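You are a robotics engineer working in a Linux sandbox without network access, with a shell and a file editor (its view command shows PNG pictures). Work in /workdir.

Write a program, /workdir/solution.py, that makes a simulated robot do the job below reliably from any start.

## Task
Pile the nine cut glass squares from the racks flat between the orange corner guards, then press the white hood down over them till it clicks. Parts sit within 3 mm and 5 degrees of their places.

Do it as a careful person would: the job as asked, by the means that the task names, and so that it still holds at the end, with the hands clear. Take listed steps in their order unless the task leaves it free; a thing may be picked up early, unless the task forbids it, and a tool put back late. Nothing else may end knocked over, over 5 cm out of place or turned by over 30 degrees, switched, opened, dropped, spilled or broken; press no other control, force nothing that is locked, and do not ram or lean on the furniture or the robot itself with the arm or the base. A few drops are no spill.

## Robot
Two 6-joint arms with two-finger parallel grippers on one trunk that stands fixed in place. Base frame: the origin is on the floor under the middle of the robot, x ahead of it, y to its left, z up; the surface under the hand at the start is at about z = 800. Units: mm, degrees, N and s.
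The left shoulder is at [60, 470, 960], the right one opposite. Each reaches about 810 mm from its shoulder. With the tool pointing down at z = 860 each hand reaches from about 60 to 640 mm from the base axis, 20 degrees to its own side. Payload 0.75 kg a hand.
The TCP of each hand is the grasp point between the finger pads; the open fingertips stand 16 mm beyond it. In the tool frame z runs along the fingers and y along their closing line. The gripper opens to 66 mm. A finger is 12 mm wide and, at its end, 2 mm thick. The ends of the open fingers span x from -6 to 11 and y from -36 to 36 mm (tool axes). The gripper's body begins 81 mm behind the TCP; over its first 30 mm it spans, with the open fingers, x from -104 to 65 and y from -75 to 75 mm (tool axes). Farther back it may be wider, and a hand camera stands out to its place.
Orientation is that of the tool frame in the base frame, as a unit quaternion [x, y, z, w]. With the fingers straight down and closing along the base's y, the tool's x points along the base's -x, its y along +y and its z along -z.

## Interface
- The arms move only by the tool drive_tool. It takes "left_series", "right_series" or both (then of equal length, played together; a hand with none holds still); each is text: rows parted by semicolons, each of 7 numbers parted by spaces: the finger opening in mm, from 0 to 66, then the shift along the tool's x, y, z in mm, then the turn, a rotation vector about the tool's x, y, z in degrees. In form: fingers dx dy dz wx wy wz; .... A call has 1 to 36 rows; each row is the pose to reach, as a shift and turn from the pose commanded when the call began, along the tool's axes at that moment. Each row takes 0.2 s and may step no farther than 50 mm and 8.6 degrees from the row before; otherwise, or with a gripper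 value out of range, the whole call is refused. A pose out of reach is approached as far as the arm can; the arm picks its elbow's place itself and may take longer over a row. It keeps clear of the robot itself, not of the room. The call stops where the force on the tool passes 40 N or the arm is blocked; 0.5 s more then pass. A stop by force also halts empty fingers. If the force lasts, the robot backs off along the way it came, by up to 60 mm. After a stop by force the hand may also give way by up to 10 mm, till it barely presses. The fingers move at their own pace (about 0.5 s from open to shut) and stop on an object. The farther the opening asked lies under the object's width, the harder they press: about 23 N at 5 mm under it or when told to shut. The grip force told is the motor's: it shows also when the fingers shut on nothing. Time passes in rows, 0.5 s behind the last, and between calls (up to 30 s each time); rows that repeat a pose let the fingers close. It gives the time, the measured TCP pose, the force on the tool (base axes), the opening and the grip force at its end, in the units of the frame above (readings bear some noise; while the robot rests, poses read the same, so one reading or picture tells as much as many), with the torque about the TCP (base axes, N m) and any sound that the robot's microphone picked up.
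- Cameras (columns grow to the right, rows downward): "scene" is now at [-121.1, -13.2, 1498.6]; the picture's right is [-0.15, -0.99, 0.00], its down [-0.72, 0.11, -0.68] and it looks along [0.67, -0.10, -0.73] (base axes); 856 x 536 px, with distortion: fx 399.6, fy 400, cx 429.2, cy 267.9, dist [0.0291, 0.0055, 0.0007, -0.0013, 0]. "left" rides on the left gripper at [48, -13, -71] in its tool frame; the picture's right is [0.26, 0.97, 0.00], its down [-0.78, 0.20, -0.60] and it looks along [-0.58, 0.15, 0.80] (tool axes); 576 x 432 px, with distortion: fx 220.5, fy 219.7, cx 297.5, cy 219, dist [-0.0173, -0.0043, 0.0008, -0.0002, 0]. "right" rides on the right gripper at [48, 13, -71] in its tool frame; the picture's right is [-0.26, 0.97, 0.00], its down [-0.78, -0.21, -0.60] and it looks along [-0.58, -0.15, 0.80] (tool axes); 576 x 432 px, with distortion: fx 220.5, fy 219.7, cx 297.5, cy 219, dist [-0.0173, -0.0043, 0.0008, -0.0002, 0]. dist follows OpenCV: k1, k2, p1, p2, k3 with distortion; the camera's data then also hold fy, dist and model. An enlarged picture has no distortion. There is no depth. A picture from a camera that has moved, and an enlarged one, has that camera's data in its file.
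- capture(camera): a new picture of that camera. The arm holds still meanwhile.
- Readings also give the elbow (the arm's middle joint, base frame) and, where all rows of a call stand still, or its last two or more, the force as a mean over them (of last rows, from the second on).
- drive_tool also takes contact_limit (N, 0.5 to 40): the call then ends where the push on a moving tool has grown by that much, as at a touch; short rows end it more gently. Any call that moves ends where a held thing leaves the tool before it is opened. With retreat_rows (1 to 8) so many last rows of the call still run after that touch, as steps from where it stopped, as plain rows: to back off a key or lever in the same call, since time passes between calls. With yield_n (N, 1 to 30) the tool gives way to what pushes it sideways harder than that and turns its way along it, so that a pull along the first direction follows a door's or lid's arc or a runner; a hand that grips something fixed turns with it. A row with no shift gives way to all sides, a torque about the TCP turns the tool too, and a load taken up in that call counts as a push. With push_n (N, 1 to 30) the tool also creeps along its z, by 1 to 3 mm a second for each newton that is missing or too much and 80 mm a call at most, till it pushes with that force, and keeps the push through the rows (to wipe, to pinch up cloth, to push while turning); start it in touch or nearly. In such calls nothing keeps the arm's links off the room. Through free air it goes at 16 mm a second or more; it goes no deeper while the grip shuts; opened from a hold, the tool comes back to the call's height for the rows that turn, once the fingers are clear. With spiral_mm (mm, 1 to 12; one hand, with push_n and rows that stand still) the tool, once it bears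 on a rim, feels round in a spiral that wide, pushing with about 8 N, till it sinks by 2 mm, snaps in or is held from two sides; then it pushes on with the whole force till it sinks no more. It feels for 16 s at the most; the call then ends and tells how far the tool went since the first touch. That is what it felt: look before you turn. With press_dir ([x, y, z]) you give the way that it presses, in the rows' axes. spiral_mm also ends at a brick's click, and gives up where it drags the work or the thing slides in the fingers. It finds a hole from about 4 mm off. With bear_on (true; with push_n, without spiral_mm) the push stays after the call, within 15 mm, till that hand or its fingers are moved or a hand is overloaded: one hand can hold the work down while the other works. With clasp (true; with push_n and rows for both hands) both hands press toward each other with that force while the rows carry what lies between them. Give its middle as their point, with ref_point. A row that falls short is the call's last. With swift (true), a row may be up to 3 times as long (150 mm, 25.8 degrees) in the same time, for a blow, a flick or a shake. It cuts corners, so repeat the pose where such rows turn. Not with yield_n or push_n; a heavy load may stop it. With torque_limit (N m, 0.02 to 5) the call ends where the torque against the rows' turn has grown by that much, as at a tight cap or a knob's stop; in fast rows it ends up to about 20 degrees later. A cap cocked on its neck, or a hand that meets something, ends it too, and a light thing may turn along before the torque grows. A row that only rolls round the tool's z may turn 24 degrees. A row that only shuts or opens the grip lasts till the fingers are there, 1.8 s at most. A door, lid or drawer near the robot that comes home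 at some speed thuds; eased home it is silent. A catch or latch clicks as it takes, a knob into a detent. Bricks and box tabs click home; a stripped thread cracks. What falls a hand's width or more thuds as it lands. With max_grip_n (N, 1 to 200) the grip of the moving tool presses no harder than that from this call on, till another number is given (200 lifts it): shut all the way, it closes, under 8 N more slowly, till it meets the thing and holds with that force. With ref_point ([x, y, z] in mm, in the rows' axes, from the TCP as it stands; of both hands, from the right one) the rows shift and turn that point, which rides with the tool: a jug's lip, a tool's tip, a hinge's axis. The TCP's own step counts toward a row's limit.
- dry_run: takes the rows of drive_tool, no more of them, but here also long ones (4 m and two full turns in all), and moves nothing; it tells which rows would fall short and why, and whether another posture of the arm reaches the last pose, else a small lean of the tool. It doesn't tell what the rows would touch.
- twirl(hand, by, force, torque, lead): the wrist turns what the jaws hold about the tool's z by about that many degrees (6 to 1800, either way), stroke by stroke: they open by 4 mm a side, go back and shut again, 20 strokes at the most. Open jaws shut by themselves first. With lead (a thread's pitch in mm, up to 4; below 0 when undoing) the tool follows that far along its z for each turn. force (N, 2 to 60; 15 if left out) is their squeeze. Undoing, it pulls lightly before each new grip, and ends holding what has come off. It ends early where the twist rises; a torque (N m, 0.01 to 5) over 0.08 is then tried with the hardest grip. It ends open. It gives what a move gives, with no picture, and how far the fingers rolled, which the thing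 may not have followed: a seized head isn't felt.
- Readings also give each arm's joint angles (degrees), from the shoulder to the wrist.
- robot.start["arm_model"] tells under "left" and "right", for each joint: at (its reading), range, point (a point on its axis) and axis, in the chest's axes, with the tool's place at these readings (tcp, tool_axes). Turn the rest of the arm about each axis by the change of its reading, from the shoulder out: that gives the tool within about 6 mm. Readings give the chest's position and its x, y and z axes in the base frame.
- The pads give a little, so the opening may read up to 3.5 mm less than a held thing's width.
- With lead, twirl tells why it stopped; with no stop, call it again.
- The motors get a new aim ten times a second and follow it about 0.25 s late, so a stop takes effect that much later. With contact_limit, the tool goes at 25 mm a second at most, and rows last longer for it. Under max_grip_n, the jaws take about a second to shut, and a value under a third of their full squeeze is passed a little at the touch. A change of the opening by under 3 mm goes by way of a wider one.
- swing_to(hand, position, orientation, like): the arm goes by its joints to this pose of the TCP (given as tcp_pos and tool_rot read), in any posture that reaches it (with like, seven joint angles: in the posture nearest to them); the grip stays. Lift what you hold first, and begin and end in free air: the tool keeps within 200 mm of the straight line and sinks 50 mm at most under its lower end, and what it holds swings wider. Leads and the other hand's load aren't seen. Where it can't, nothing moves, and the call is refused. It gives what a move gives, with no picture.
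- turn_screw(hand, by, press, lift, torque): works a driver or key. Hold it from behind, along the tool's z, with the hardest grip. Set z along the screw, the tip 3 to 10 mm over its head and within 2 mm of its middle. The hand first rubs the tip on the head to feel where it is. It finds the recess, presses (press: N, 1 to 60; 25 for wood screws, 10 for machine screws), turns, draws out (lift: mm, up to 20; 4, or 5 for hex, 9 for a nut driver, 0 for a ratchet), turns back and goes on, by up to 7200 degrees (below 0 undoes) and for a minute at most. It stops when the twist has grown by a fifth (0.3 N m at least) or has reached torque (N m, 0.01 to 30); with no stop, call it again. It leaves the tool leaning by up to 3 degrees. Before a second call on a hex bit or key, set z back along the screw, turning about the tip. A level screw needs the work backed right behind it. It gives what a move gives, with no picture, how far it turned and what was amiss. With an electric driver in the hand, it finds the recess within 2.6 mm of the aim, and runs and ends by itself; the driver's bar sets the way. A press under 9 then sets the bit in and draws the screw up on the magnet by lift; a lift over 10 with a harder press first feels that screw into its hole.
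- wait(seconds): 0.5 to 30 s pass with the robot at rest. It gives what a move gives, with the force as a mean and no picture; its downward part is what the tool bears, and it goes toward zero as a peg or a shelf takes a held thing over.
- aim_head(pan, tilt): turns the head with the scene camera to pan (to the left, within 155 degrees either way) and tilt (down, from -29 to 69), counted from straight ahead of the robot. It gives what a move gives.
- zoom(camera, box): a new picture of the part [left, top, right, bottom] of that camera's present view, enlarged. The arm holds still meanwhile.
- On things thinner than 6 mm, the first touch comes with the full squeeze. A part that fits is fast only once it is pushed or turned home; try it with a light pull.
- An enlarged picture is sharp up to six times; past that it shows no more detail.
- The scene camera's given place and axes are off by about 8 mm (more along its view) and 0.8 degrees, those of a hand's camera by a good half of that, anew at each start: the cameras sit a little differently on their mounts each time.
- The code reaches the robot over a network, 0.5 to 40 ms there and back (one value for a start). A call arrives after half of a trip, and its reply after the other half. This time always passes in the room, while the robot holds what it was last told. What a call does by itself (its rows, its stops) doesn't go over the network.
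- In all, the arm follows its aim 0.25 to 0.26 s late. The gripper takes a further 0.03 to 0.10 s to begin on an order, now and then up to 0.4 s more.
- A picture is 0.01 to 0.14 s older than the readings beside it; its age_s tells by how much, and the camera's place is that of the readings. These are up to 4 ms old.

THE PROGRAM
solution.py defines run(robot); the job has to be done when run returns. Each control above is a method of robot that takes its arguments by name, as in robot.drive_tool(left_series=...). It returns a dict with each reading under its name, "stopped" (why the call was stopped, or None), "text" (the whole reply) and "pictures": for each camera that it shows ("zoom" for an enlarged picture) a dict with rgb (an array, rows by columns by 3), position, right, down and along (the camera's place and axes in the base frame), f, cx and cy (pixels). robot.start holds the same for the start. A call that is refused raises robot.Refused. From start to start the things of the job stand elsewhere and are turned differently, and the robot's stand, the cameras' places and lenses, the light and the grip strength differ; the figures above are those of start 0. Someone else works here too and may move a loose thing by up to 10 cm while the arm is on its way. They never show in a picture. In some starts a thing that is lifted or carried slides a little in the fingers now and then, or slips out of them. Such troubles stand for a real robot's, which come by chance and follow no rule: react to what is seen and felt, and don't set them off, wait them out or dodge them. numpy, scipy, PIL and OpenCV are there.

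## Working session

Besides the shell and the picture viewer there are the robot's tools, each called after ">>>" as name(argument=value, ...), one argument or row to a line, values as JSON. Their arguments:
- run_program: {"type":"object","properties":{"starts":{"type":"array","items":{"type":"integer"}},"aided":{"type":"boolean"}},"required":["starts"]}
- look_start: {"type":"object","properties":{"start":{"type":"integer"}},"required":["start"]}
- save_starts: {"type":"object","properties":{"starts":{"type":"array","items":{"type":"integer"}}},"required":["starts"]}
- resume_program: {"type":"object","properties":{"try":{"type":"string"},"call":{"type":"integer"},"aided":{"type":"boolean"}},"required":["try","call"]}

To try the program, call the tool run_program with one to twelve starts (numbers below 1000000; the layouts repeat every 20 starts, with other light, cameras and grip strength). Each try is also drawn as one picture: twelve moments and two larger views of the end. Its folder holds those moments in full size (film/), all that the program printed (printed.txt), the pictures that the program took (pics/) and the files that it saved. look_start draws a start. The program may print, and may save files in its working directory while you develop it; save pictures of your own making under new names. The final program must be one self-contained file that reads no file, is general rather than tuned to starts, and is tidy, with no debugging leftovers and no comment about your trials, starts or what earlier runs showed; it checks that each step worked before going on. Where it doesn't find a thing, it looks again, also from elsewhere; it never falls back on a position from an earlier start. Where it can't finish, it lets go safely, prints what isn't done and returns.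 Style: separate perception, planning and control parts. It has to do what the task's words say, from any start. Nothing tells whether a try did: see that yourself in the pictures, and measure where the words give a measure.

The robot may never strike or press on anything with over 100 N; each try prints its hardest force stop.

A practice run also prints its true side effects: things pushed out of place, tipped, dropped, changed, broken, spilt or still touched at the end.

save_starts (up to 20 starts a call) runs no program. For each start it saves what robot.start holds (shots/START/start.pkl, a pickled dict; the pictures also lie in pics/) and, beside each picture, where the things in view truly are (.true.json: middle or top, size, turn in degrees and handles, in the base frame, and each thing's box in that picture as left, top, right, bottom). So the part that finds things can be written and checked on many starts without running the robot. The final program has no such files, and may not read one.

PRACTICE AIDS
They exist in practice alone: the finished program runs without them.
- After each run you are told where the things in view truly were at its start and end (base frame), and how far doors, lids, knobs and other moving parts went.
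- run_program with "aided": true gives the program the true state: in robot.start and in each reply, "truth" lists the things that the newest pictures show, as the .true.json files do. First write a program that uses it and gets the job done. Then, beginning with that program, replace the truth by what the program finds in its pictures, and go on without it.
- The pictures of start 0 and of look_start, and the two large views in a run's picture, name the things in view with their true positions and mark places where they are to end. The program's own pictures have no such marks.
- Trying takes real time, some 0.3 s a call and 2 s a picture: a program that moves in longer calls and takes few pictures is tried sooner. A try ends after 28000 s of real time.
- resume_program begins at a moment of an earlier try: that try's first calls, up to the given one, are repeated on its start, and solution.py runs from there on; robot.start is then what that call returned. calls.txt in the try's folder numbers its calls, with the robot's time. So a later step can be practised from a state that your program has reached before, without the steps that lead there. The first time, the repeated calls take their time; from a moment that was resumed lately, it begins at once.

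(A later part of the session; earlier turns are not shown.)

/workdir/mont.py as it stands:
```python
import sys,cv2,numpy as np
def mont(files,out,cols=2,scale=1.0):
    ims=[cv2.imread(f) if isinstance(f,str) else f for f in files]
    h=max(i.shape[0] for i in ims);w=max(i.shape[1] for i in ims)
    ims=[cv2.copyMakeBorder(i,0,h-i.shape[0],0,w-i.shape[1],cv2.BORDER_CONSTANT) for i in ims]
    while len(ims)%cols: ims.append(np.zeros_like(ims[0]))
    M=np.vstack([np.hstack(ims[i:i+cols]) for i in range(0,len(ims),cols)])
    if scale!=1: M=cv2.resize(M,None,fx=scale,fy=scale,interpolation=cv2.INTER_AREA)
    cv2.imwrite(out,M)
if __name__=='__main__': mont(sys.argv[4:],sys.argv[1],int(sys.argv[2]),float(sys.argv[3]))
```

```bash
cd /workdir && cat src/c_planning.py src/d_control.py
```

```text
# =============================================================================
# Planning
# =============================================================================

def gripper_points(opening):
    solids = [solid for side in (-1, 1) for solid in finger_bodies(side, opening)]
    return np.vstack([solid.along_edges(25) for solid in solids + [box(*spans) for spans in GRIPPER_BODY]])


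def carrying(solid, held, opening):
    """Points on the gripper and on what it holds, in the tool's frame."""
    return np.vstack([gripper_points(opening), apply(held, solid.along_edges(25))])


class Room:
    """Where the things are believed to stand, and how far the job has got."""

    def __init__(self, belief):
        self.belief = belief
        self.racked = {rack: list(slots) for rack, slots in RACKS.items()}
        self.piled = 0

    board = property(lambda self: self.belief.place("board"))
    base = property(lambda self: self.belief.place("base"))
    hood = property(lambda self: self.belief.place("hood"))

    def obstacles(self):
        """Boxes by name, each as a pose and its spans."""
        found = {"table": (np.eye(4), both(2000), both(2000), (0, BOARD_Z)),
                 "stock": (self.board, (172, 400), (150, 400), (0, 172)),
                 "leaflet": (self.board @ shift(178) @ turn("y", 22), (0, 200), (-320, 220), (0, 290)),
                 "plinth": (self.base, both(PLINTH_HALF), both(PLINTH_HALF), (0, pile_top(self.piled)))}
        for angle in (0, 90, 180, 270):
            found["guard", angle] = (self.base @ turn("z", angle), (GUARD_END, GUARD_OUTER),
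                                     (GUARD_END, GUARD_OUTER), (0, GUARD_TOP))
        found["hood"] = (self.hood, both(HOOD_HALF), both(HOOD_HALF), (0, HOOD_TOP))
        found["knob"] = (self.hood, both(KNOB_RADIUS), both(KNOB_RADIUS), (0, KNOB_TOP))
        for rack, slots in RACKS.items():
            (first, y), (last, _) = slots[0], slots[-1]
            found["rack", rack] = (self.board, (first - 25, last + 25), (y - 60, y + 60), (0, RACK_TOP))
            for x, y in self.racked[rack]:
                found["pane", (x, y)] = (self.board @ shift(x, y), both(PANE_THICK / 2), both(PANE_SIDE / 2), (0, PANE_TOP))
        return found

    def clearance(self, kinematics, joints, points, skip=()):
        """The least gap of the arm, and of these points on its tool, to the things not skipped."""
        forearm, tool = kinematics.links(joints)
        place = lambda poses, local: local @ np.swapaxes(poses[..., :3, :3], -1, -2) + poses[..., None, :3, 3]
        balls = [place(tool, np.outer((-135, -170), UP)), place(forearm, np.outer(-np.arange(0, 301, 50), UP))]
        centres = np.concatenate([place(tool, points), *balls], axis=-2)
        radii = np.r_[np.zeros(len(points)), np.full(centres.shape[-2] - len(points), 45.0)]
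        least = np.inf
        for name, (placed, *spans) in self.obstacles().items():
            if name in skip or name[0] in skip:
                continue
            low, high = np.transpose(spans)
            beyond = np.abs(apply(inverse(placed), centres) - (low + high) / 2) - (high - low) / 2
            gaps = np.linalg.norm(np.maximum(beyond, 0), axis=-1) + np.minimum(beyond.max(axis=-1), 0)
            least = np.minimum(least, (gaps - radii).min(axis=-1))
        return least


def plan_route(room, kinematics, start, goal, points, margin=25.0):
    """Postures from one to another through free air: directly, or by way of a third. None if there is no way."""
    needed = min(margin, room.clearance(kinematics, np.array([start, goal]), points).min() - 2)
    random = np.random.default_rng(0)
    share = np.linspace(0, 1, 25)[:, None]
    for spread in np.r_[0, np.linspace(3, 40, 200)]:
        bulge = spread * random.normal(size=6) * (0.5, 1, 1, 1, 1, 0.5)
        route = start + share * (goal - start) + 4 * share * (1 - share) * bulge
        if (kinematics.slack(route).min() >= min(3, kinematics.slack(route[[0, -1]]).min())
                and room.clearance(kinematics, route, points).min() >= needed):
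            return route
    return None


def pane_leaning(tilt, height, gap=0.0):
    """A pane in the base's frame that leans back from the guards at +x, its lowest edge at this height."""
    ahead = GUARD_INNER - PANE_THICK * np.sin(np.radians(tilt)) - gap
    return shift(ahead, 0, height) @ turn("y", tilt) @ FLAT @ shift(0, PANE_THICK / 2, -PANE_SIDE)


class Pick(namedtuple("Pick", "slot flip lean drift")):
    """A pinch on a pane's upper edge. The tool leans in the pane's plane, and drifts to the robot as it lifts."""

    OPENING, DEPTH = 24.0, 20.0

    @property
    def held(self):
        """The pane in the tool's frame."""
        return inverse(shift(z=self.DEPTH) @ turn("y", self.lean) @ shift(z=-FINGER_TIP))

    def tool(self, board, back=0.0):
        return board @ pane_in_slot(self.slot) @ turn("z", self.flip) @ inverse(self.held) @ shift(z=-back)

    def lift(self, board):
        return np.array([self.tool(board @ shift(-self.drift * share, 0, height))
                         for share, height in ((0, 40), (0.5, 95), (1, 150))])

    def key_poses(self, board):
        return np.array([self.tool(board, back) for back in (110, 50, 0)] + list(self.lift(board)))


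class Lay(namedtuple("Lay", "side flip tilt")):
    """A pane is stood against the two far guards, let go, and eased down on the lower finger.

    The poses are the tool's, for a base at this pose and a pane that lies at held in the tool's frame.
    """

    ABOVE, ENTRY = 140.0, GUARD_TOP + 8      # heights of the pane's lowest edge on the way in
    REST, TIP_GAP, PULL = 13.0, 3.0, 14.0    # the edge's place up the finger, the tip's gap to the pile, its way out

    def around(self, base, held, pane):
        return base @ turn("z", self.side) @ pane @ turn("z", self.flip) @ inverse(held)

    def holding(self, base, held, height, gap):
        return self.around(base, held, pane_leaning(self.tilt, height, gap))

    def viewing(self, base, held, camera):
        """A pose from which the camera at this place on the tool sees all four guards beside the pane."""
        below = -1 if self.flip == 0 else 1
        spot = (-10, 80 * below, 190) if below * camera[1] > 0 else (12, 108 * below, 190)
        tool = self.holding(base, held, 0, 0)
        tool = shift(*(apply(base, (0, 0, 70)) - apply(tool, spot))) @ tool
        lowest = apply(inverse(base) @ tool @ held, (0, 0, PANE_SIDE))[2]
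        return shift(z=shortfall(lowest, self.ABOVE + 10)) @ tool

    def lowering(self, base, held, piled):
        """With the jaws wide open: down along the arc of the pane's near edge."""
        tip = apply(inverse(held), [(x, 0, FINGER_TIP) for x in FINGER_WEDGE[0][1]])[:, 2].mean()
        to_pane = turn("y", self.tilt) @ FLAT @ shift(0, WIDE_OPEN / 2 + 0.085 * self.REST, self.REST - tip)
        first = self.tilt - np.degrees(np.arcsin((WIDE_OPEN - PANE_THICK) / 2 / PANE_SIDE))
        last = np.degrees(np.arcsin((self.TIP_GAP + (self.REST + 2) * np.sin(np.radians(self.tilt))) / PANE_SIDE))
        edges = [apply(pane_leaning(angle, pile_top(piled)), (0, -PANE_THICK / 2, 0))
                 for angle in np.linspace(first, last, 12)]
        return np.array([self.around(base, held, shift(*edge) @ to_pane) for edge in edges])

    def away(self, base, tool, back, up):
        """The tool's pose, drawn back from the base and raised."""
        side = base @ turn("z", self.side)
        return side @ shift(-back, 0, up) @ inverse(side) @ tool

    def key_poses(self, base, held, piled, camera):
        shut = [self.holding(base, held, height, gap) for height, gap in ((self.ABOVE, 8), (self.ENTRY, 4), (pile_top(piled), 0))]
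        arc = self.lowering(base, held, piled)
        out = [self.away(base, arc[-1], self.PULL, up) for up in (0, 90)]
        return np.array([self.viewing(base, held, camera), *shut, *arc[[5, -1]], *out])


def shortfall(value, wanted):
    return max(wanted - value, 0.0)


def rate_picks(room, kinematics, slot):
    """The feasible pinches on a pane, each with its cost and its last posture."""
    fingers = gripper_points(Pick.OPENING)
    for flip, lean, drift in itertools.product((0, 180), (0, -15, 15, -30, 30, -45, 45), (0, 70)):
        pick = Pick(slot, flip, lean, drift)
        joints = kinematics.solve(pick.key_poses(room.board))
        slack = kinematics.slack(joints).min()
        if slack < 2 or np.abs(np.diff(joints, axis=0)).max() > 60:
            continue
        skip = [("pane", slot)]
        clearance = min(room.clearance(kinematics, joints[:3], fingers, skip).min(),
                        room.clearance(kinematics, joints[3:], carrying(pane_body(), pick.held, PANE_THICK), skip).min())
        if clearance > 6:
            yield 2 * shortfall(slack, 16) + abs(lean) / 3 + drift / 35 + shortfall(clearance, 10), pick, joints[-1]


def rate_lays(room, kinematics, held, camera):
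    """The feasible ways to lay a pane that is held so, each with its cost and its first posture."""
    shut, wide = carrying(pane_body(), held, PANE_THICK), gripper_points(WIDE_OPEN)
    for side, flip, tilt in itertools.product((0, 90, 180, 270), (0, 180), (38, 45, 52, 60, 66, 72)):
        lay = Lay(side, flip, tilt)
        joints = kinematics.solve(lay.key_poses(room.base, held, room.piled, camera))
        slack = kinematics.slack(joints).min()
        if slack < 2 or np.abs(np.diff(joints, axis=0)).max() > 60:
            continue
        clearance = min(room.clearance(kinematics, joints[:4], shut, ("plinth", "guard")).min(),
                        room.clearance(kinematics, joints[3:], wide, ("plinth",)).min())
        if clearance > 6:
            yield 2 * shortfall(slack, 16) + abs(tilt - 60) / 3 + 1.5 * shortfall(clearance, 18), lay, joints[0]


def plan_pane(room, kinematics, camera, slot):
    """The best pick and lay of one pane by one arm, with their cost; None if there is none."""
    lays, plans = {}, []
    for cost, pick, lifted in rate_picks(room, kinematics, slot):
        if pick.lean not in lays:
            lays[pick.lean] = list(rate_lays(room, kinematics, pick.held, camera))
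        plans += [(cost + more + np.abs(above - lifted).max() / 40, pick, lay) for more, lay, above in lays[pick.lean]]
    return min(plans, default=None)
# =============================================================================
# Control
# =============================================================================

class Trouble(Exception):
    """A step did not work."""


class Arm:
    """Moves one arm along paths of postures, and makes up for its joints' friction.

    Each joint rests behind its aim by a lag that depends on the way it last turned. The lags are learnt as it goes.
    """

    FAST, GENTLE, SLOW = 130.0, 50.0, 25.0      # mm a second
    ROW_TIME, MOST_ROWS = 0.2, 32

    def __init__(self, robot, belief, hand):
        self.robot, self.belief, self.hand = robot, belief, hand
        self.camera = HandCamera(robot, belief, hand)
        self.kinematics = self.camera.kinematics
        self.lags = np.array([[-0.2, -1.8, -0.8, -0.2, -0.2, -0.2], [0.2, 0.0, 0.15, 0.2, 0.2, 0.2]])
        self.asked_opening = WIDE_OPEN
        self.reply = robot.start
        self.aim, self.aim_known = self.reading, False

    reading = property(lambda self: tool_reading(self.reply, self.hand))
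    opening = property(lambda self: self.reply[self.hand + "_opening"])
    offsets = property(lambda self: self.belief[self.hand, "joints"])
    joints = property(lambda self: self.kinematics.solve(self.reading) + self.offsets)
    pose = property(lambda self: self.kinematics.tool(self.joints))

    def swing(self, tool):
        """Go to a pose in free air by the robot's own means; from then on the aim is known."""
        try:
            reply = self.robot.swing_to(hand=self.hand, position=tool[:3, 3].tolist(),
                                        orientation=Rotation.from_matrix(tool[:3, :3]).as_quat().tolist(),
                                        like=np.insert(self.kinematics.solve(tool), 2, 0).tolist())
        except self.robot.Refused:
            return False
        self.reply = reply
        self.aim, self.aim_known = (self.reading, False) if reply["stopped"] else (tool, True)
        return self.aim_known

    def send(self, aims, **options):
        rows = (" ".join(f"{value:.2f}" for value in (self.asked_opening, *to_step(inverse(self.aim) @ aim))) for aim in aims)
        self.reply = self.robot.drive_tool(**{self.hand + "_series": "; ".join(rows)}, **options)
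        self.aim = aims[-1]
        if self.reply["stopped"]:
            self.aim, self.aim_known = self.kinematics.tool(self.joints - self.offsets + self.lags.mean(axis=0)), False
            raise Trouble(f"the {self.hand} arm was stopped: {self.reply['stopped']}")

    def follow(self, postures, speed, free=True):
        """Go through these postures. In free air, what is left of the way at the end corrects the lags."""
        path = np.vstack([self.joints, postures])
        if np.isnan(path).any():
            raise Trouble(f"a pose is out of the {self.hand} arm's reach")
        tools = self.kinematics.tool(path)
        way = np.cumsum([0] + [max(far, 4.5 * angle) + 1e-6 for far, angle in map(gap, tools, tools[1:])])
        pieces = int(way[-1] / (speed * self.ROW_TIME * (self.MOST_ROWS - 3))) + 1
        count = int(way[-1] / pieces / (speed * self.ROW_TIME)) + 3
        pace = np.minimum(1, np.minimum(np.arange(count) + 0.5, np.arange(count)[::-1] + 0.5) / 2)
        for piece in range(pieces):
            marks = way[-1] * (piece + np.cumsum(pace) / pace.sum()) / pieces
            rows = np.column_stack([np.interp(marks, way, joint) for joint in path.T])
            self.push_through(rows, free)

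    def push_through(self, rows, free):
        sides, side = [], np.zeros(6)
        for change in np.diff(np.vstack([self.joints, rows]), axis=0):
            side = np.clip(side + change / 0.12, -1, 1)
            sides.append(side)
        middle, band = self.lags.mean(axis=0), (self.lags[1] - self.lags[0]) / 2
        aims = rows + middle + band * np.array(sides)
        self.send(self.kinematics.tool(np.vstack([aims, aims[-1], rows[-1] + middle]) - self.offsets))
        if free:
            left = np.clip(rows[-1] - self.joints, -0.8, 0.8)
            self.lags += 0.6 * left * [side < -0.7, side > 0.7]
            self.lags = self.lags.mean(axis=0) + np.outer((-1, 1), np.maximum((self.lags[1] - self.lags[0]) / 2, 0.08))

    def through(self, tools, speed, free=True):
        """Go straight from pose to pose."""
        poses = np.concatenate([line(a, b, 6) for a, b in zip([self.pose, *tools], tools)])
        self.follow(self.kinematics.solve(poses), speed, free)

    def miss(self, goal, points):
        """How far these points on the tool are from where the goal puts them; height counts half."""
        return np.linalg.norm((apply(goal, points) - apply(self.pose, points)) * (1, 1, 0.5), axis=1).max()

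    def settle(self, goal, points, tolerance, speed=GENTLE):
        for _ in range(6):
            if self.miss(goal, points) <= tolerance:
                break
            self.through([goal], speed)
        return self.miss(goal, points)

    def grip(self, opening):
        self.asked_opening = opening
        self.send([self.aim])


class Job:
    def __init__(self, robot):
        self.robot = robot
        self.belief = Belief()
        self.belief.put("level", [BOARD_Z], spread(1.5))
        self.room = Room(self.belief)
        self.scene = SceneCamera(robot, self.belief)
        self.arms = {hand: Arm(robot, self.belief, hand) for hand in RACKS}

    # ---- Looking round -------------------------------------------------------

    def parking(self, arm):
        return shift(300, -520 * arm.kinematics.sense, 1150) @ turn("y", 180)

    def survey(self):
        scene, room = self.scene, self.room
        scene.aim(0, 47)
        picture = scene.zoom(box((250, 620), (-340, 380), (BOARD_Z, BOARD_Z + PANE_TOP)).corners, 0.04)
        scene.scan(picture, "board", rack_model(RACKS["left"] + RACKS["right"]), shift(430, 20, BOARD_Z),
                   np.arange(-130, 131, 4), np.arange(-200, 201, 12), np.arange(-8, 8.1, 1))
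        picture = scene.zoom(apply(room.board, box((-130, 190), (-140, 140), (0, GUARD_TOP)).corners), 0.04)
        scene.scan(picture, "base", base_model(0), room.board, np.arange(-130, 171, 5), np.arange(-130, 131, 5), np.arange(-45, 45, 6))
        picture = scene.zoom(apply(room.board, box((-40, 190), (-320, -60), (0, KNOB_TOP)).corners), 0.04)
        scene.scan(picture, "hood", hood_model(), room.board @ shift(70, -190), np.arange(-110, 111, 5), np.arange(-130, 131, 5), np.arange(-45, 45, 6))

    # ---- Moving --------------------------------------------------------------

    def travel(self, arm, tool, points):
        route = plan_route(self.room, arm.kinematics, arm.joints, arm.kinematics.solve(tool), points)
        if route is None:
            raise Trouble(f"there is no free way for the {arm.hand} arm")
        arm.follow(route, arm.FAST)

    # ---- The panes -----------------------------------------------------------

    def take_pane(self, arm, pick, rack):
        room, camera = self.room, arm.camera
        tips = [(x, 0, FINGER_TIP) for x in both(20)]
        for back in (110, 50)[len(room.racked[rack]) < len(RACKS[rack]):]:
            self.travel(arm, pick.tool(room.board, back), gripper_points(WIDE_OPEN))
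            if not camera.sight(camera.hide(camera.capture(), arm.opening), "board", rack_model(room.racked[rack])):
                raise Trouble("no rack")
        arm.grip(pick.OPENING)
        arm.settle(pick.tool(room.board, 32), tips, 2.5)
        arm.settle(pick.tool(room.board), tips, 1.2)
        arm.grip(0)
        if not 2 < arm.opening < 7:
            raise Trouble("the fingers shut on no pane")
        room.racked[rack].remove(pick.slot)
        arm.through(pick.lift(room.board), arm.GENTLE)

    def see_pane_and_base(self, arm, held, enlarge):
        camera = arm.camera
        picture = camera.capture()
        held = camera.find_held(picture, held_pane_model(held, arm.opening), held, spread(4, 0.5, 4, 0.7, 3, 0.7)).pose
        if enlarge:
            picture = camera.zoom(outline(self.room.base, GUARD_OUTER, GUARD_TOP))
        camera.sight(camera.hide(picture, arm.opening, [pane_body().moved(held)]), "base", base_model(self.room.piled))
        return held

    def lay_pane(self, arm, lay, held):
        room, piled = self.room, self.room.piled
        view = lay.viewing(room.base, held, arm.camera.mount[:3, 3])
        self.travel(arm, view, carrying(pane_body(), held, PANE_THICK))
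        held = self.see_pane_and_base(arm, held, True)
        corners = apply(held, [(x, 0, PANE_SIDE) for x in both(PANE_SIDE / 2)])
        arm.through([lay.holding(room.base, held, lay.ABOVE, 8), lay.holding(room.base, held, lay.ENTRY, 4)], arm.GENTLE)
        for _ in range(4):
            arm.settle(lay.holding(room.base, held, lay.ENTRY, 4), corners, 1.0)
            held = self.see_pane_and_base(arm, held, False)
            if arm.miss(lay.holding(room.base, held, lay.ENTRY, 4), corners) < 1.6:
                break
        arm.through([lay.holding(room.base, held, pile_top(piled) + 4, 3), lay.holding(room.base, held, pile_top(piled), 0.5)], arm.SLOW, False)
        arm.grip(WIDE_OPEN)
        arc = lay.lowering(room.base, held, piled)
        arm.through(arc, arm.GENTLE, False)
        arm.through([lay.away(room.base, arc[-1], lay.PULL, 0)], arm.SLOW / 2, False)
        arm.through([lay.away(room.base, arc[-1], lay.PULL, 90), view], arm.FAST)
        room.piled += 1
        self.belief.loosen("base", spread(2, 2, 1))
        arm.camera.capture()
        picture = arm.camera.zoom(outline(self.room.base, GUARD_OUTER, GUARD_TOP))
        arm.camera.sight(arm.camera.hide(picture, arm.opening), "base", base_model(self.room.piled))

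    def pile_panes(self):
        for rack in RACKS:
            arm = self.arms[rack]
            while self.room.racked[rack]:
                _, pick, lay = plan_pane(self.room, arm.kinematics, arm.camera.mount[:3, 3], self.room.racked[rack][0])
                self.take_pane(arm, pick, rack)
                self.lay_pane(arm, lay, pick.held)
            self.travel(arm, self.parking(arm), gripper_points(WIDE_OPEN))

    def do(self):
        for arm in self.arms.values():
            arm.camera.calibrate(arm.camera.whole, arm.opening)
            arm.swing(self.parking(arm))
        self.survey()
        self.pile_panes()


def run(robot):
    Job(robot).do()
```

```bash
cd /workdir && cat solution.py dev/wrap.py dev/util.py; ls runs dev
```

```text
import sys; sys.path.insert(0,'/workdir/dev')
from wrap import *
def extra(r,c,arm,*a,**k):
    if sys._getframe(2).f_code.co_name=='lay_pane' and JOB[0].room.piled<1: arm.camera.capture()
wrapped(Arm,'through',extra); wrapped(Arm,'grip',extra)
def check(r,c,job,arm,*a):
    if job.room.piled: job.scene.zoom(outline(job.room.base,80,110))
wrapped(Job,'take_pane',check)
def run(robot): go(robot)
import sys,time,pickle,traceback; sys.path.insert(0,'/workdir'); sys.path.insert(0,'/workdir/dev')
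import sol
from sol import *
from util import over
LOG=open('log.txt','w'); N=[0]; FITS=[]
def log(*a): print(*a,file=LOG,flush=True)
def v(x,d=1): return '['+' '.join('%.*f'%(d,a) for a in x)+']'
def wrapped(owner,name,after,before=None):
    f=getattr(owner,name)
    def g(*a,**k):
        c=before(*a,**k) if before else None
        r=f(*a,**k); after(r,c,*a,**k); return r
    setattr(owner,name,g)
class Spy:
    def __init__(s,r): s._r=r; s.start=r.start; s.Refused=r.Refused; s.n=0; s.truth=r.start.get('truth'); s.time=0
    def __getattr__(s,name):
        f=getattr(s._r,name)
        def g(**k):
            s.n+=1; N[0]=s.n; r=f(**k); s.time=r.get('time',s.time)
            if r.get('truth') and r.get('pictures'): s.truth=r['truth']
            if r.get('stopped'): log(s.n,name,'STOP',r['stopped'])
            for key in r:
                if 'sound' in key or 'hear' in key: log(s.n,name,key,r[key])
            return r
        return g
def kind(m): return {'finger':m.parts[0].cue==ANY and len(m.parts)==2,'hood':m.parts[0].cue!=GREEN and m.parts[0].solid.corners[:,0].max()>62,'base':m.parts[0].cue==RED,'pane':m.parts[-1].cue==ANY,'rack':True}
def after_best(fit,t,S,*a):
    if sys._getframe(3).f_code.co_name=='scan': return
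    name=[k for k,x in kind(S.model).items() if x][0]
    log(N[0],name,v(fit.step),'sup %.2f/%d'%(fit.support,fit.sought.sum()),'z2 %.0f'%S.surprise(fit.step),'prior',v(np.sqrt(np.diag(S.doubt))),'%.1fs'%(time.time()-t))
    cv2.imwrite('o%03d_%s.jpg'%(N[0],name),over(S.picture,S.model,fit.pose))
    FITS.append(dict(n=N[0],name=name,given=S.picture.pose,f=S.picture.focal[0],pose=fit.pose,expected=S.placed(np.zeros(6)),doubt=S.doubt,clear=np.packbits(S.picture.clear),piled=JOB[0].room.piled,support=fit.support))
wrapped(Search,'best',after_best,lambda *a,**k:time.time())
wrapped(sol,'plan_pane',lambda r,t,*a,**k:log('PLAN',r and (round(float(r[0]),1),*r[1:]),'%.1fs'%(time.time()-t)),lambda *a,**k:time.time())
wrapped(Arm,'settle',lambda r,n,arm,goal,points,tol,*a,**k:log(N[0],'settle',N[0]-n,'moves, miss %.1f'%r),lambda *a,**k:N[0])
wrapped(Arm,'through',lambda r,n,arm,tools,speed,free=True:free or log(N[0],'contact move, off',v(arm.pose[:3,3]-tools[-1][:3,3]),'%.1f deg'%gap(arm.pose,tools[-1])[1]))
wrapped(Arm,'grip',lambda r,n,arm,o:log(N[0],'grip',o,arm.opening))
JOB=[None]; _init=Job.__init__
def init(s,robot): JOB[0]=s; _init(s,robot)
Job.__init__=init
def go(robot,fn=None):
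    try: (fn or sol.run)(Spy(robot))
    except Exception: log(traceback.format_exc()[-900:]); print('crashed')
    for k in JOB[0].belief.groups: log(k,v(JOB[0].belief[k]))
    pickle.dump(FITS,open('fits.pkl','wb'))
import sys,json,pickle,glob,time,os
sys.path.insert(0,'/workdir')
import sol
from sol import *
from mont import mont
np.set_printoptions(precision=2,suppress=True,linewidth=170)
def load(f):
    d=json.load(open(f.replace('.png','.json'))); d['rgb']=cv2.imread(f)[:,:,::-1].copy(); return Picture(d)
def start(s): return pickle.load(open(f'/workdir/shots/{s}/start.pkl','rb'))
def layout(s):
    T={}
    for c in ['scene','left','right']:
        for t in json.load(open(f'/workdir/shots/{s%20}/pics/000_{c}.true.json'))['things']: T[(t['name'],tuple(t['centre']))]=t
    return list(T.values())
def tpose(s,name):
    t=[t for t in layout(s) if name in t['name']][0]
    return shift(*t['centre'][:2],809)@turn('z',t['yaw'])
def draw(S,fit,scale=1,im=None):
    S.last=None; S.refine(fit.step,(2.5,))
    if im is None:
        im=S.picture.rgb[:,:,::-1].astype(np.uint8).copy(); im[S.picture.clear==0]=(im[S.picture.clear==0]*.6+np.array([60,0,0])).astype(np.uint8)
        im=cv2.resize(im,None,fx=scale,fy=scale,interpolation=cv2.INTER_CUBIC)
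    if S.last:
        e,at,n,off,ag,w=S.last
        for p,a in zip(at,ag): cv2.circle(im,tuple(np.rint(((p+.5)*scale-.5)*8).astype(int)),8,(0,255,0) if a else (255,0,255),-1,cv2.LINE_AA,3)
    return im
MOUNT={h:pose(Rotation.from_matrix(np.array([[g*.2588,.9659,0],[-.78,g*.205,-.6],[-.58,g*.15,.8]]).T).as_matrix(),[48,-g*13,-71]) for h,g in(('left',1),('right',-1))}
MOUNT={'left':from_step([48.1,-12.8,-71,-31.2,-23.97,72.42]),'right':from_step([48.1,12.8,-71,-25.7,-33.36,100.79])}
_m={}
def mount(s,h):
    if (s,h) not in _m:
        f=Search(Picture(start(s)['pictures'][h]),finger_model(66),inverse(MOUNT[h]),spread(4,3,5,.4,.4,.4)).best(4); _m[s,h]=inverse(f.pose)
    return _m[s,h]
def tune(items,names,steps,rounds=3):
    # items: list of (Search, fit, model factory)
    def cost():
        c=0
        for it in items:
            S,f,mk=it; S.model=mk(); g=S.refine(f.step,(3,2.5)); e,at,n,off,ag,w=S.last
            c+=np.mean(np.minimum(off**2,1.5**2))
        return c/len(items)
    def get(n): return eval('sol.'+n)
    def put(n,v):
        if '[' in n:
            b=n.split('[')[0]; L=list(getattr(sol,b)); L[int(n[-2])]=v; setattr(sol,b,tuple(L))
        else: setattr(sol,n,v)
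    for r in range(rounds):
        for n,st in zip(names,steps):
            v=get(n); xs=np.array([-2,-1,0,1,2])*st; cs=[]
            for x in xs: put(n,v+x); cs.append(cost())
            a,b,c=np.polyfit(xs,cs,2); put(n,v+(np.clip(-b/2/a,xs[0],xs[-1]) if a>0 else xs[np.argmin(cs)]))
        for it in items: it[0].model=it[2](); it[1]=it[0].refine(it[1].step)
        print({n:round(float(get(n)),2) for n in names},round(cost(),3),np.array([it[1].support for it in items]))
def troom(s):
    b=tpose(s,'board')@turn('z',90); P=np.array([t['centre'][:2] for t in layout(s) if t['name']=='cut glass square'])
    L=apply(inverse(b),np.c_[P,np.zeros(len(P))])[:,:2]; S=np.array(RACKS['left']+RACKS['right'])
    d=np.mean([l-S[np.argmin(np.linalg.norm(S-l,axis=1))] for l in L],axis=0)
    B=Belief(); B.put('level',[809],spread(1))
    for n,p in(('board',b@shift(*d)),('base',tpose(s,'base')),('hood',tpose(s,'hood'))): B.put(n,(p[0,3],p[1,3],heading(p)),spread(1,1,1))
    return Room(B)
def over(p,model,placed,scale=1,im=None):
    S=Search(p,model,placed,spread([1e-3]*6)); return draw(S,Fit(0,np.zeros(6),0,0,0),scale,im)
def hand(f,s,h,op,cover=True):
    p=load(f); M=mount(s,h); tool=p.pose@inverse(MOUNT[h]); p.pose=tool@M
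    if cover:
        for side in(-1,1): p.cover(finger_bodies(side,op),inverse(M))
    return p,tool
dev:
__pycache__
lib0.py
t1.py
t2.py
t3.py
t4.py
t5.py
t6.py
t7.py
t8.py
util.py
wrap.py

runs:
002_start1
003_start1
004_start1
005_start1
006_start1
007_start1
008_start4
009_start4
010_start4
011_start1
011_start4
012_start1
012_start4
013_start1
014_start11
015_start11
015_start6
016_start11
```

View /workdir/runs/016_start11/film.png

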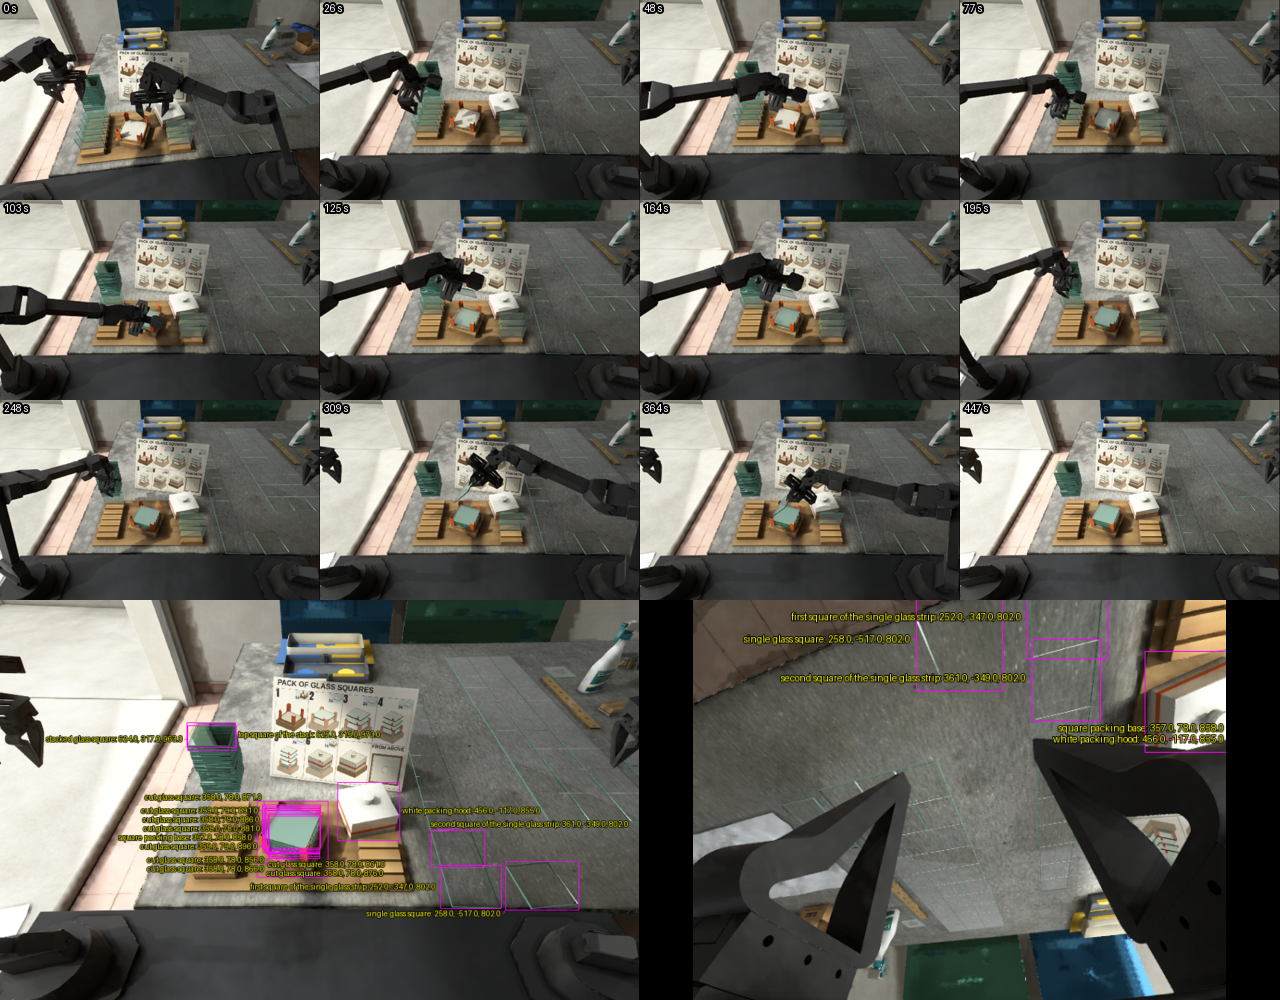

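```bash
cd /workdir && ls runs/016_start11 | tr '\n' ' '; ls runs/016_start11/pics | grep png | tr '\n' ' '; tail -40 runs/016_start11/log.txt; tail -12 runs/016_start11/calls.txt | cut -c1-200; cat mont.py; cat shots/11/pics/000_scene.true.json | head -c 3500
```

```text
calls.txt film film.png fits.pkl log.txt o000_finger.jpg o001_finger.jpg o005_rack.jpg o006_base.jpg o007_hood.jpg o009_rack.jpg o011_rack.jpg o018_pane.jpg o019_base.jpg o024_base.jpg o024_pane.jpg o036_base.jpg o038_rack.jpg o046_pane.jpg o047_base.jpg o050_base.jpg o050_pane.jpg o057_base.jpg o059_rack.jpg o067_pane.jpg o068_base.jpg o071_base.jpg o071_pane.jpg o078_base.jpg o080_rack.jpg o088_pane.jpg o089_base.jpg o092_base.jpg o092_pane.jpg o099_base.jpg o102_rack.jpg o111_pane.jpg o112_base.jpg o119_base.jpg o119_pane.jpg o126_base.jpg o128_rack.jpg o136_pane.jpg o137_base.jpg o141_base.jpg o141_pane.jpg o148_base.jpg o151_rack.jpg o153_rack.jpg o162_pane.jpg o163_base.jpg o169_base.jpg o169_pane.jpg o176_base.jpg o178_rack.jpg o186_pane.jpg o187_base.jpg o189_base.jpg o189_pane.jpg o196_base.jpg o196_pane.jpg o198_base.jpg o198_pane.jpg o205_base.jpg o207_rack.jpg o216_pane.jpg o217_base.jpg o224_base.jpg o224_pane.jpg o230_base.jpg o230_pane.jpg o237_base.jpg pics printed.txt solution.py 000_left.png 000_right.png 000_scene.png 005_scene.png 006_zoom.png 007_zoom.png 008_zoom.png 012_left.png 014_left.png 023_left.png 024_zoom.png 027_left.png 030_left.png 033_left.png 035_left.png 037_left.png 040_left.png 042_left.png 043_left.png 044_zoom.png 047_left.png 055_zoom.png 057_left.png 058_zoom.png 062_left.png 070_left.png 071_zoom.png 074_left.png 081_zoom.png 084_left.png 085_zoom.png 088_left.png 096_left.png 097_zoom.png 099_left.png 106_zoom.png 109_left.png 110_zoom.png 113_left.png 121_left.png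 122_zoom.png 126_left.png 134_zoom.png 136_left.png 137_zoom.png 145_left.png 152_left.png 153_zoom.png 155_left.png 162_zoom.png 164_left.png 165_zoom.png 170_left.png 177_left.png 178_zoom.png 181_right.png 184_right.png 191_zoom.png 194_right.png 195_zoom.png 201_right.png 208_right.png 209_zoom.png 211_right.png 218_zoom.png 220_right.png 221_zoom.png 223_right.png 231_right.png 233_right.png 240_right.png 241_zoom.png 243_right.png 250_zoom.png 253_right.png 254_zoom.png 261_right.png 267_right.png 274_right.png 275_zoom.png 189 base [-0.6 0.9 0.0 -0.1 -0.1 -0.0] sup 0.74/31 z2 1 prior [1.0 1.0 1.2 0.4 0.4 0.3] 0.2s
195 settle 6 moves, miss 2.4
196 pane [-0.2 -0.3 1.5 0.1 0.3 0.1] sup 0.89/168 z2 1 prior [4.0 0.5 4.0 0.7 3.0 0.7] 0.6s
196 base [-0.4 1.0 0.6 -0.1 -0.0 -0.0] sup 0.74/42 z2 1 prior [1.2 1.0 1.3 0.4 0.4 0.3] 0.1s
197 settle 1 moves, miss 0.7
198 pane [0.3 -0.2 1.2 -0.1 0.5 0.1] sup 0.89/166 z2 0 prior [4.0 0.5 4.0 0.7 3.0 0.7] 0.9s
198 base [-0.5 0.7 0.2 -0.1 -0.1 -0.0] sup 0.76/34 z2 1 prior [1.2 1.0 1.4 0.4 0.4 0.3] 0.2s
199 contact move, off [-1.0 0.4 1.2] 0.5 deg
200 grip 66.0 65.7
201 contact move, off [-0.3 0.1 1.9] 0.3 deg
202 contact move, off [0.4 0.4 3.5] 0.6 deg
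205 base [0.1 -0.2 -0.1 -0.1 -0.1 -0.0] sup 0.63/145 z2 0 prior [2.3 2.2 1.5 0.4 0.4 1.0] 0.2s
PLAN (4.4, Pick(slot=(-44.0, -200.0), flip=0, lean=0, drift=0), Lay(side=90, flip=0, tilt=52)) 2.1s
207 rack [-0.3 -0.1 -0.2 -0.0 0.0 -0.0] sup 1.00/92 z2 0 prior [1.0 1.0 1.1 0.4 0.4 0.3] 0.1s
208 grip 24.0 23.5
210 settle 2 moves, miss 0.7
211 settle 1 moves, miss 0.2
212 grip 0 4.2
216 pane [1.0 -0.3 1.8 -0.1 -1.2 -0.3] sup 0.73/168 z2 1 prior [4.0 0.5 4.0 0.7 3.0 0.7] 0.7s
217 base [-0.0 0.2 0.2 0.1 -0.0 0.0] sup 0.68/113 z2 0 prior [1.0 0.9 1.3 0.4 0.4 0.3] 0.2s
223 settle 5 moves, miss 0.3
224 pane [0.5 -0.3 1.7 -0.2 0.6 0.2] sup 0.83/167 z2 1 prior [4.0 0.5 4.0 0.7 3.0 0.7] 0.7s
224 base [-0.5 0.9 0.1 -0.1 -0.1 -0.1] sup 0.79/29 z2 1 prior [1.0 0.9 1.2 0.4 0.4 0.3] 0.2s
229 settle 5 moves, miss 0.8
230 pane [-0.1 -0.3 1.5 -0.1 0.5 0.1] sup 0.88/165 z2 0 prior [4.0 0.5 4.0 0.7 3.0 0.7] 0.8s
230 base [-0.4 0.8 0.2 -0.1 -0.1 -0.0] sup 0.73/33 z2 1 prior [1.1 1.0 1.3 0.4 0.4 0.3] 0.2s
231 contact move, off [-0.4 0.2 0.2] 0.3 deg
232 grip 66.0 66.0
233 contact move, off [-0.9 -0.1 0.2] 0.2 deg
234 contact move, off [1.2 -0.2 5.3] 0.5 deg
237 base [-0.1 -0.1 -0.1 -0.0 -0.1 0.0] sup 0.58/139 z2 0 prior [2.3 2.2 1.5 0.4 0.4 1.0] 0.2s
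level [809.6]
('scene', 'mount') [-2.8 -2.5 -17.9 -0.1 -0.3 -0.5]
('left', 'mount') [-5.7 -3.3 8.7 0.1 0.4 0.0]
('left', 'joints') [-0.7 -0.6 0.2 2.1 1.3 -0.4]
('right', 'mount') [0.2 5.1 -4.4 0.0 -0.2 -0.0]
('right', 'joints') [-0.2 -0.1 -0.0 0.8 1.0 1.2]
board [374.5 60.1 0.4]
base [353.4 75.0 -17.6]
hood [451.4 -120.9 14.4]
227 424.4 s drive_tool
228 425.9 s drive_tool
229 427.4 s drive_tool
230 427.4 s capture
231 430.9 s drive_tool
232 432.0 s drive_tool
233 434.6 s drive_tool
234 437.1 s drive_tool
235 439.8 s drive_tool
236 439.8 s capture
237 439.9 s zoom
238 446.6 s drive_tool
import sys,cv2,numpy as np
def mont(files,out,cols=2,scale=1.0):
    ims=[cv2.imread(f) if isinstance(f,str) else f for f in files]
    h=max(i.shape[0] for i in ims);w=max(i.shape[1] for i in ims)
    ims=[cv2.copyMakeBorder(i,0,h-i.shape[0],0,w-i.shape[1],cv2.BORDER_CONSTANT) for i in ims]
    while len(ims)%cols: ims.append(np.zeros_like(ims[0]))
    M=np.vstack([np.hstack(ims[i:i+cols]) for i in range(0,len(ims),cols)])
    if scale!=1: M=cv2.resize(M,None,fx=scale,fy=scale,interpolation=cv2.INTER_AREA)
    cv2.imwrite(out,M)
if __name__=='__main__': mont(sys.argv[4:],sys.argv[1],int(sys.argv[2]),float(sys.argv[3]))
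{"time_s": 0.0, "things": [{"name": "square packing base", "centre": [357.0, 78.0, 858.0], "size": [142.0, 142.0, 98.0], "yaw": -108.0, "tilt": 0, "foot_top_z": [809.0, 907.0], "box": [308, 300, 405, 401]}, {"name": "cut glass square", "centre": [289.0, 262.0, 871.0], "size": [109.0, 109.0, 5.0], "yaw": -90.0, "tilt": 90, "foot_top_z": [817.0, 926.0], "box": [196, 363, 285, 405]}, {"name": "cut glass square", "centre": [325.0, 262.0, 871.0], "size": [109.0, 109.0, 5.0], "yaw": -90.0, "tilt": 90, "foot_top_z": [817.0, 926.0], "box": [203, 344, 288, 386]}, {"name": "cut glass square", "centre": [361.0, 262.0, 871.0], "size": [109.0, 109.0, 5.0], "yaw": -90.0, "tilt": 90, "foot_top_z": [817.0, 926.0], "box": [209, 328, 291, 367]}, {"name": "cut glass square", "centre": [397.0, 262.0, 871.0], "size": [109.0, 109.0, 5.0], "yaw": -90.0, "tilt": 90, "foot_top_z": [817.0, 926.0], "box": [214, 312, 292, 352]}, {"name": "cut glass square", "centre": [433.0, 262.0, 871.0], "size": [109.0, 109.0, 5.0], "yaw": -90.0, "tilt": 90, "foot_top_z": [817.0, 926.0], "box": [219, 297, 295, 337]}, {"name": "cut glass square", "centre": [469.0, 262.0, 871.0], "size": [109.0, 109.0, 5.0], "yaw": -90.0, "tilt": 90, "foot_top_z": [817.0, 926.0], "box": [224, 282, 296, 322]}, {"name": "cut glass square", "centre": [263.0, -138.0, 871.0], "size": [109.0, 109.0, 5.0], "yaw": -90.0, "tilt": 90, "foot_top_z": [817.0, 926.0], "box": [451, 352, 519, 396]}, {"name": "cut glass square", "centre": [299.0, -138.0, 871.0], "size": [109.0, 109.0, 5.0], "yaw": -90.0, "tilt": 90, "foot_top_z": [817.0, 926.0], "box": [447, 335, 513, 378]}, {"name": "cut glass square", "centre": [335.0, -138.0, 871.0], "size": [109.0, 109.0, 5.0], "yaw": -90.0, "tilt": 90, "foot_top_z": [817.0, 926.0], "box": [445, 318, 509, 362]},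 {"name": "white packing hood", "centre": [456.0, -117.0, 855.0], "size": [127.0, 127.0, 92.0], "yaw": 14.0, "tilt": 0, "foot_top_z": [809.0, 900.0], "box": [414, 264, 496, 345]}, {"name": "packing board", "centre": [379.0, 62.0, 818.0], "size": [540.0, 290.0, 37.0], "yaw": -90.0, "tilt": 0, "foot_top_z": [800.0, 837.0], "box": [205, 287, 522, 443]}, {"name": "top square of the stack", "centre": [625.0, 315.0, 973.0], "size": [109.0, 109.0, 5.0], "yaw": -89.0, "tilt": 1, "foot_top_z": [970.0, 976.0], "box": [199, 198, 266, 237]}, {"name": "stacked glass square", "centre": [627.0, 315.0, 968.0], "size": [109.0, 109.0, 5.0], "yaw": -90.0, "tilt": 1, "foot_top_z": [965.0, 971.0], "box": [200, 201, 268, 238]}, {"name": "stacked glass square", "centre": [624.0, 317.0, 963.0], "size": [109.0, 109.0, 5.0], "yaw": -90.0, "tilt": 1, "foot_top_z": [960.0, 966.0], "box": [199, 203, 267, 241]}, {"name": "stacked glass square", "centre": [624.0, 316.0, 958.0], "size": [109.0, 109.0, 5.0], "yaw": -90.0, "tilt": 1, "foot_top_z": [955.0, 961.0], "box": [201, 205, 268, 242]}]}
```

```bash
cd /workdir && P=runs/016_start11/pics; python3 mont.py pics/m.png 3 0.9 $P/044_zoom.png $P/097_zoom.png $P/178_zoom.png $P/209_zoom.png $P/241_zoom.png $P/275_zoom.png; python3 mont.py pics/m2.png 3 0.6 $P/055_zoom.png $P/081_zoom.png $P/134_zoom.png $P/191_zoom.png $P/218_zoom.png $P/250_zoom.png
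```

```text
(no output)
```

View /workdir/pics/m.png

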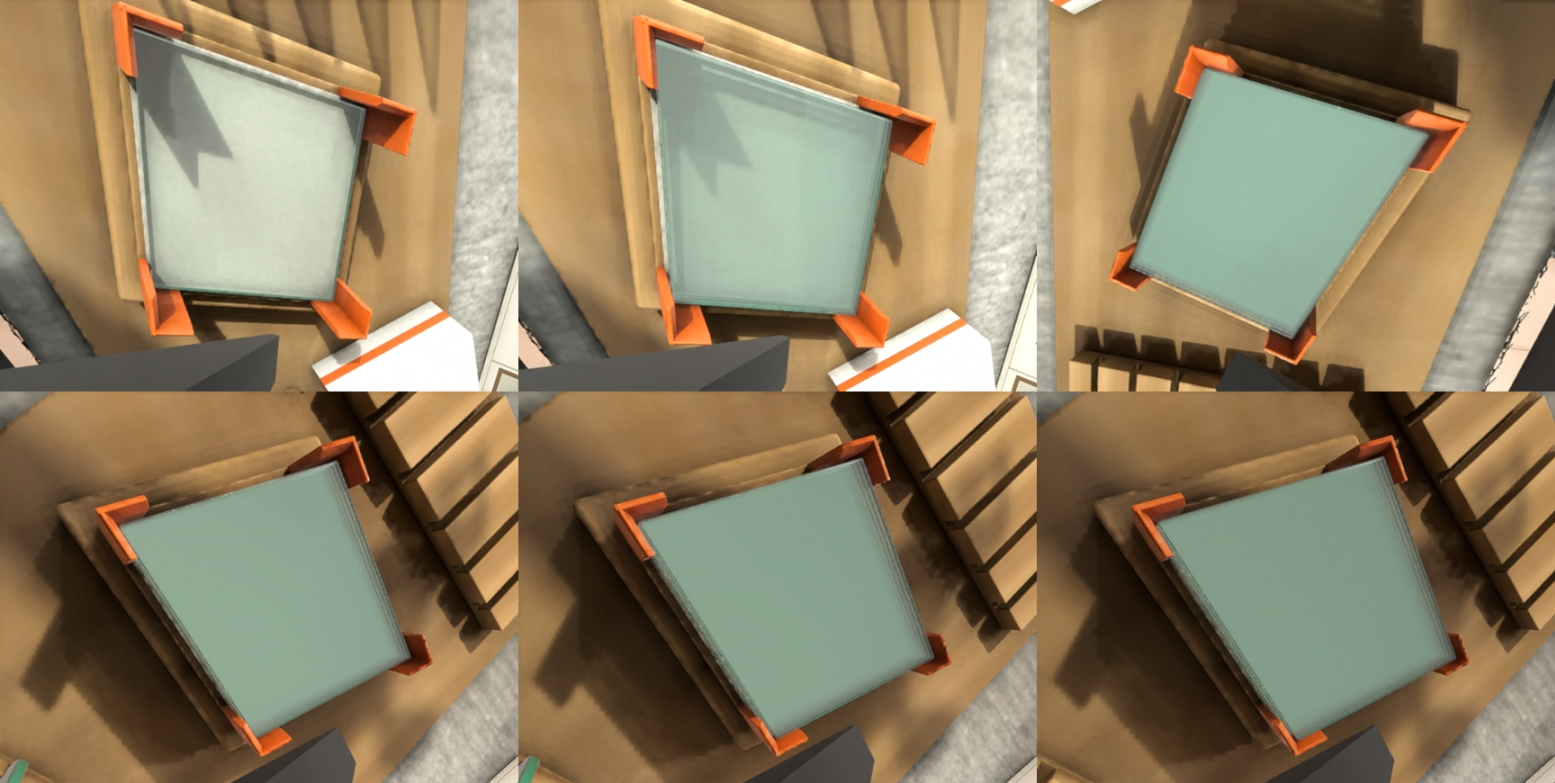

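View /workdir/pics/m2.png

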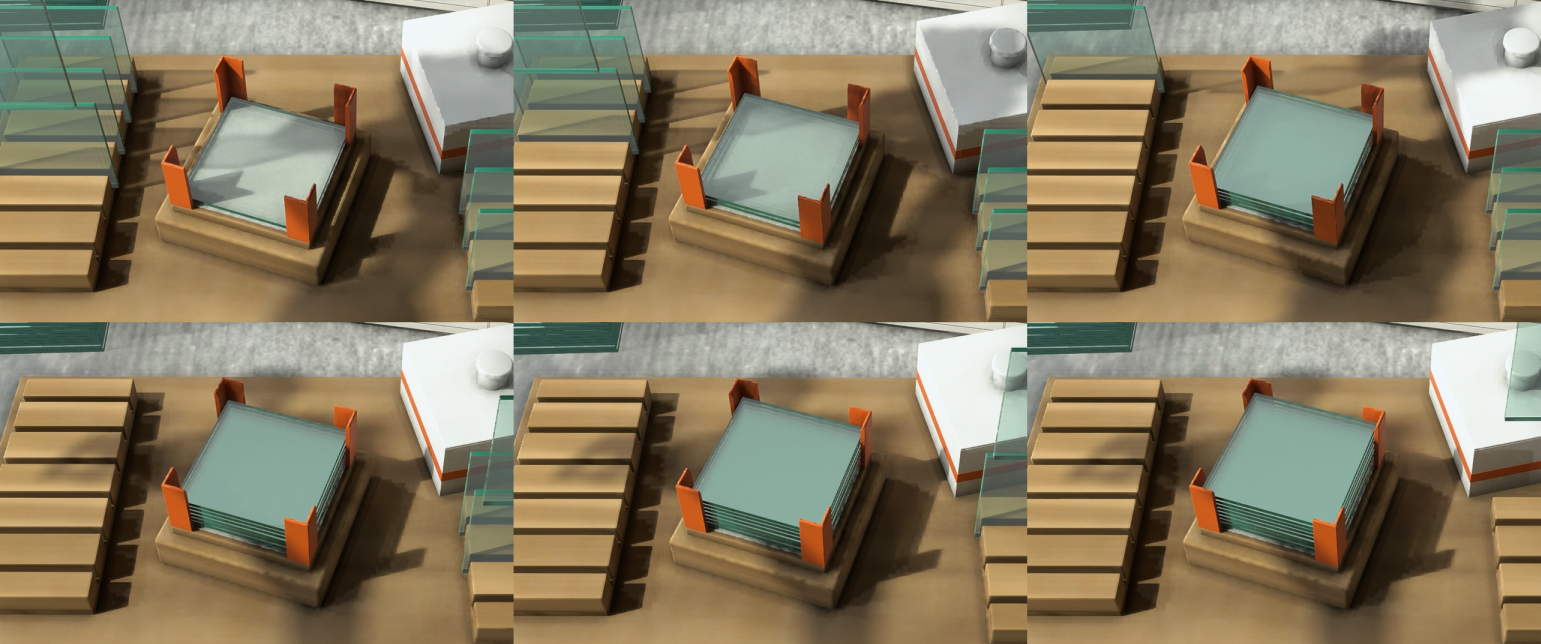

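```bash
cd /workdir && for r in 008_start4 009_start4 010_start4; do echo $r; ls runs/$r/pics | grep png | tr '\n' ' '; echo; done; cat runs/008_start4/solution.py | head -60; ls runs/015_start6 | head -20
```

```text
008_start4
000_left.png 000_right.png 000_scene.png 003_scene.png 004_zoom.png 006_right.png 007_zoom.png 009_right.png 011_zoom.png 012_right.png 016_right.png 017_zoom.png 
009_start4

010_start4
027_left.png 028_zoom.png 029_zoom.png 
import sys; sys.path.insert(0,'/workdir/dev')
from lib0 import *
def run(robot):
    L,R=Arm(robot,'left'),Arm(robot,'right'); K=Kin(start(1),'right')
    L.swing(pose(frame([0,0,-1],[0,1,0]),[300,520,1150]))
    R.swing(pose(frame([0,0,-1],[0,1,0]),[300,-520,1150]))
    r=robot.capture(camera='scene'); p=r['pictures']['scene']; T=r['truth']
    def z(c,w=72,cam='scene',p=p):
        u,v=proj(p,c); a=.625 if cam=='scene' else .75
        return robot.zoom(camera=cam,box=[u-w,v-w*a,u+w,v+w*a])
    H=[t for t in T if 'hood' in t['name']][0]; h=np.array(H['centre']); print(H)
    z(h,60)
    R.swing(pose(frame([0,0,-1],[0,1,0]),h+[-40,0,130]))
    q=robot.capture(camera='right')['pictures']['right']; z(h,130,'right',q)
    R.go(pose(frame([0,0,-1],[0,1,0]),h+[0,0,80])); R.show()
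    q=robot.capture(camera='right')['pictures']['right']
    R.go(pose(frame([0,0,-1],[0,1,0]),h+[0,0,40])); R.show()
    z(h+[0,0,30],60)
    q=robot.capture(camera='right')['pictures']['right']
    R.grip(0); R.show()
    R.by([0,0,200]); R.show()
    r=robot.capture(camera='right'); print([t for t in r['truth'] if 'hood' in t['name']])
    z(h+[0,0,180],72)
    R.by([-60,100,20]); R.show()
    c=h+[-60,100,160]
    d=np.array([0.3,-.85,.45]); d/=np.linalg.norm(d)
    L.swing(pose(frame(d,[1,0,0]),c-d*130+[0,0,10])); L.show()
    q=robot.capture(camera='left')['pictures']['left']; z(c,110,'left',q); z(c,50,'left',q)
calls.txt
film
film.png
fits.pkl
log.txt
o005_scanrack.jpg
o006_scanbase.jpg
o007_scanhood.jpg
out.pkl
pics
printed.txt
solution.pyls: cannot access 'runs/009_start4/pics': No such file or directory
```

View /workdir/runs/016_start11/o007_hood.jpg

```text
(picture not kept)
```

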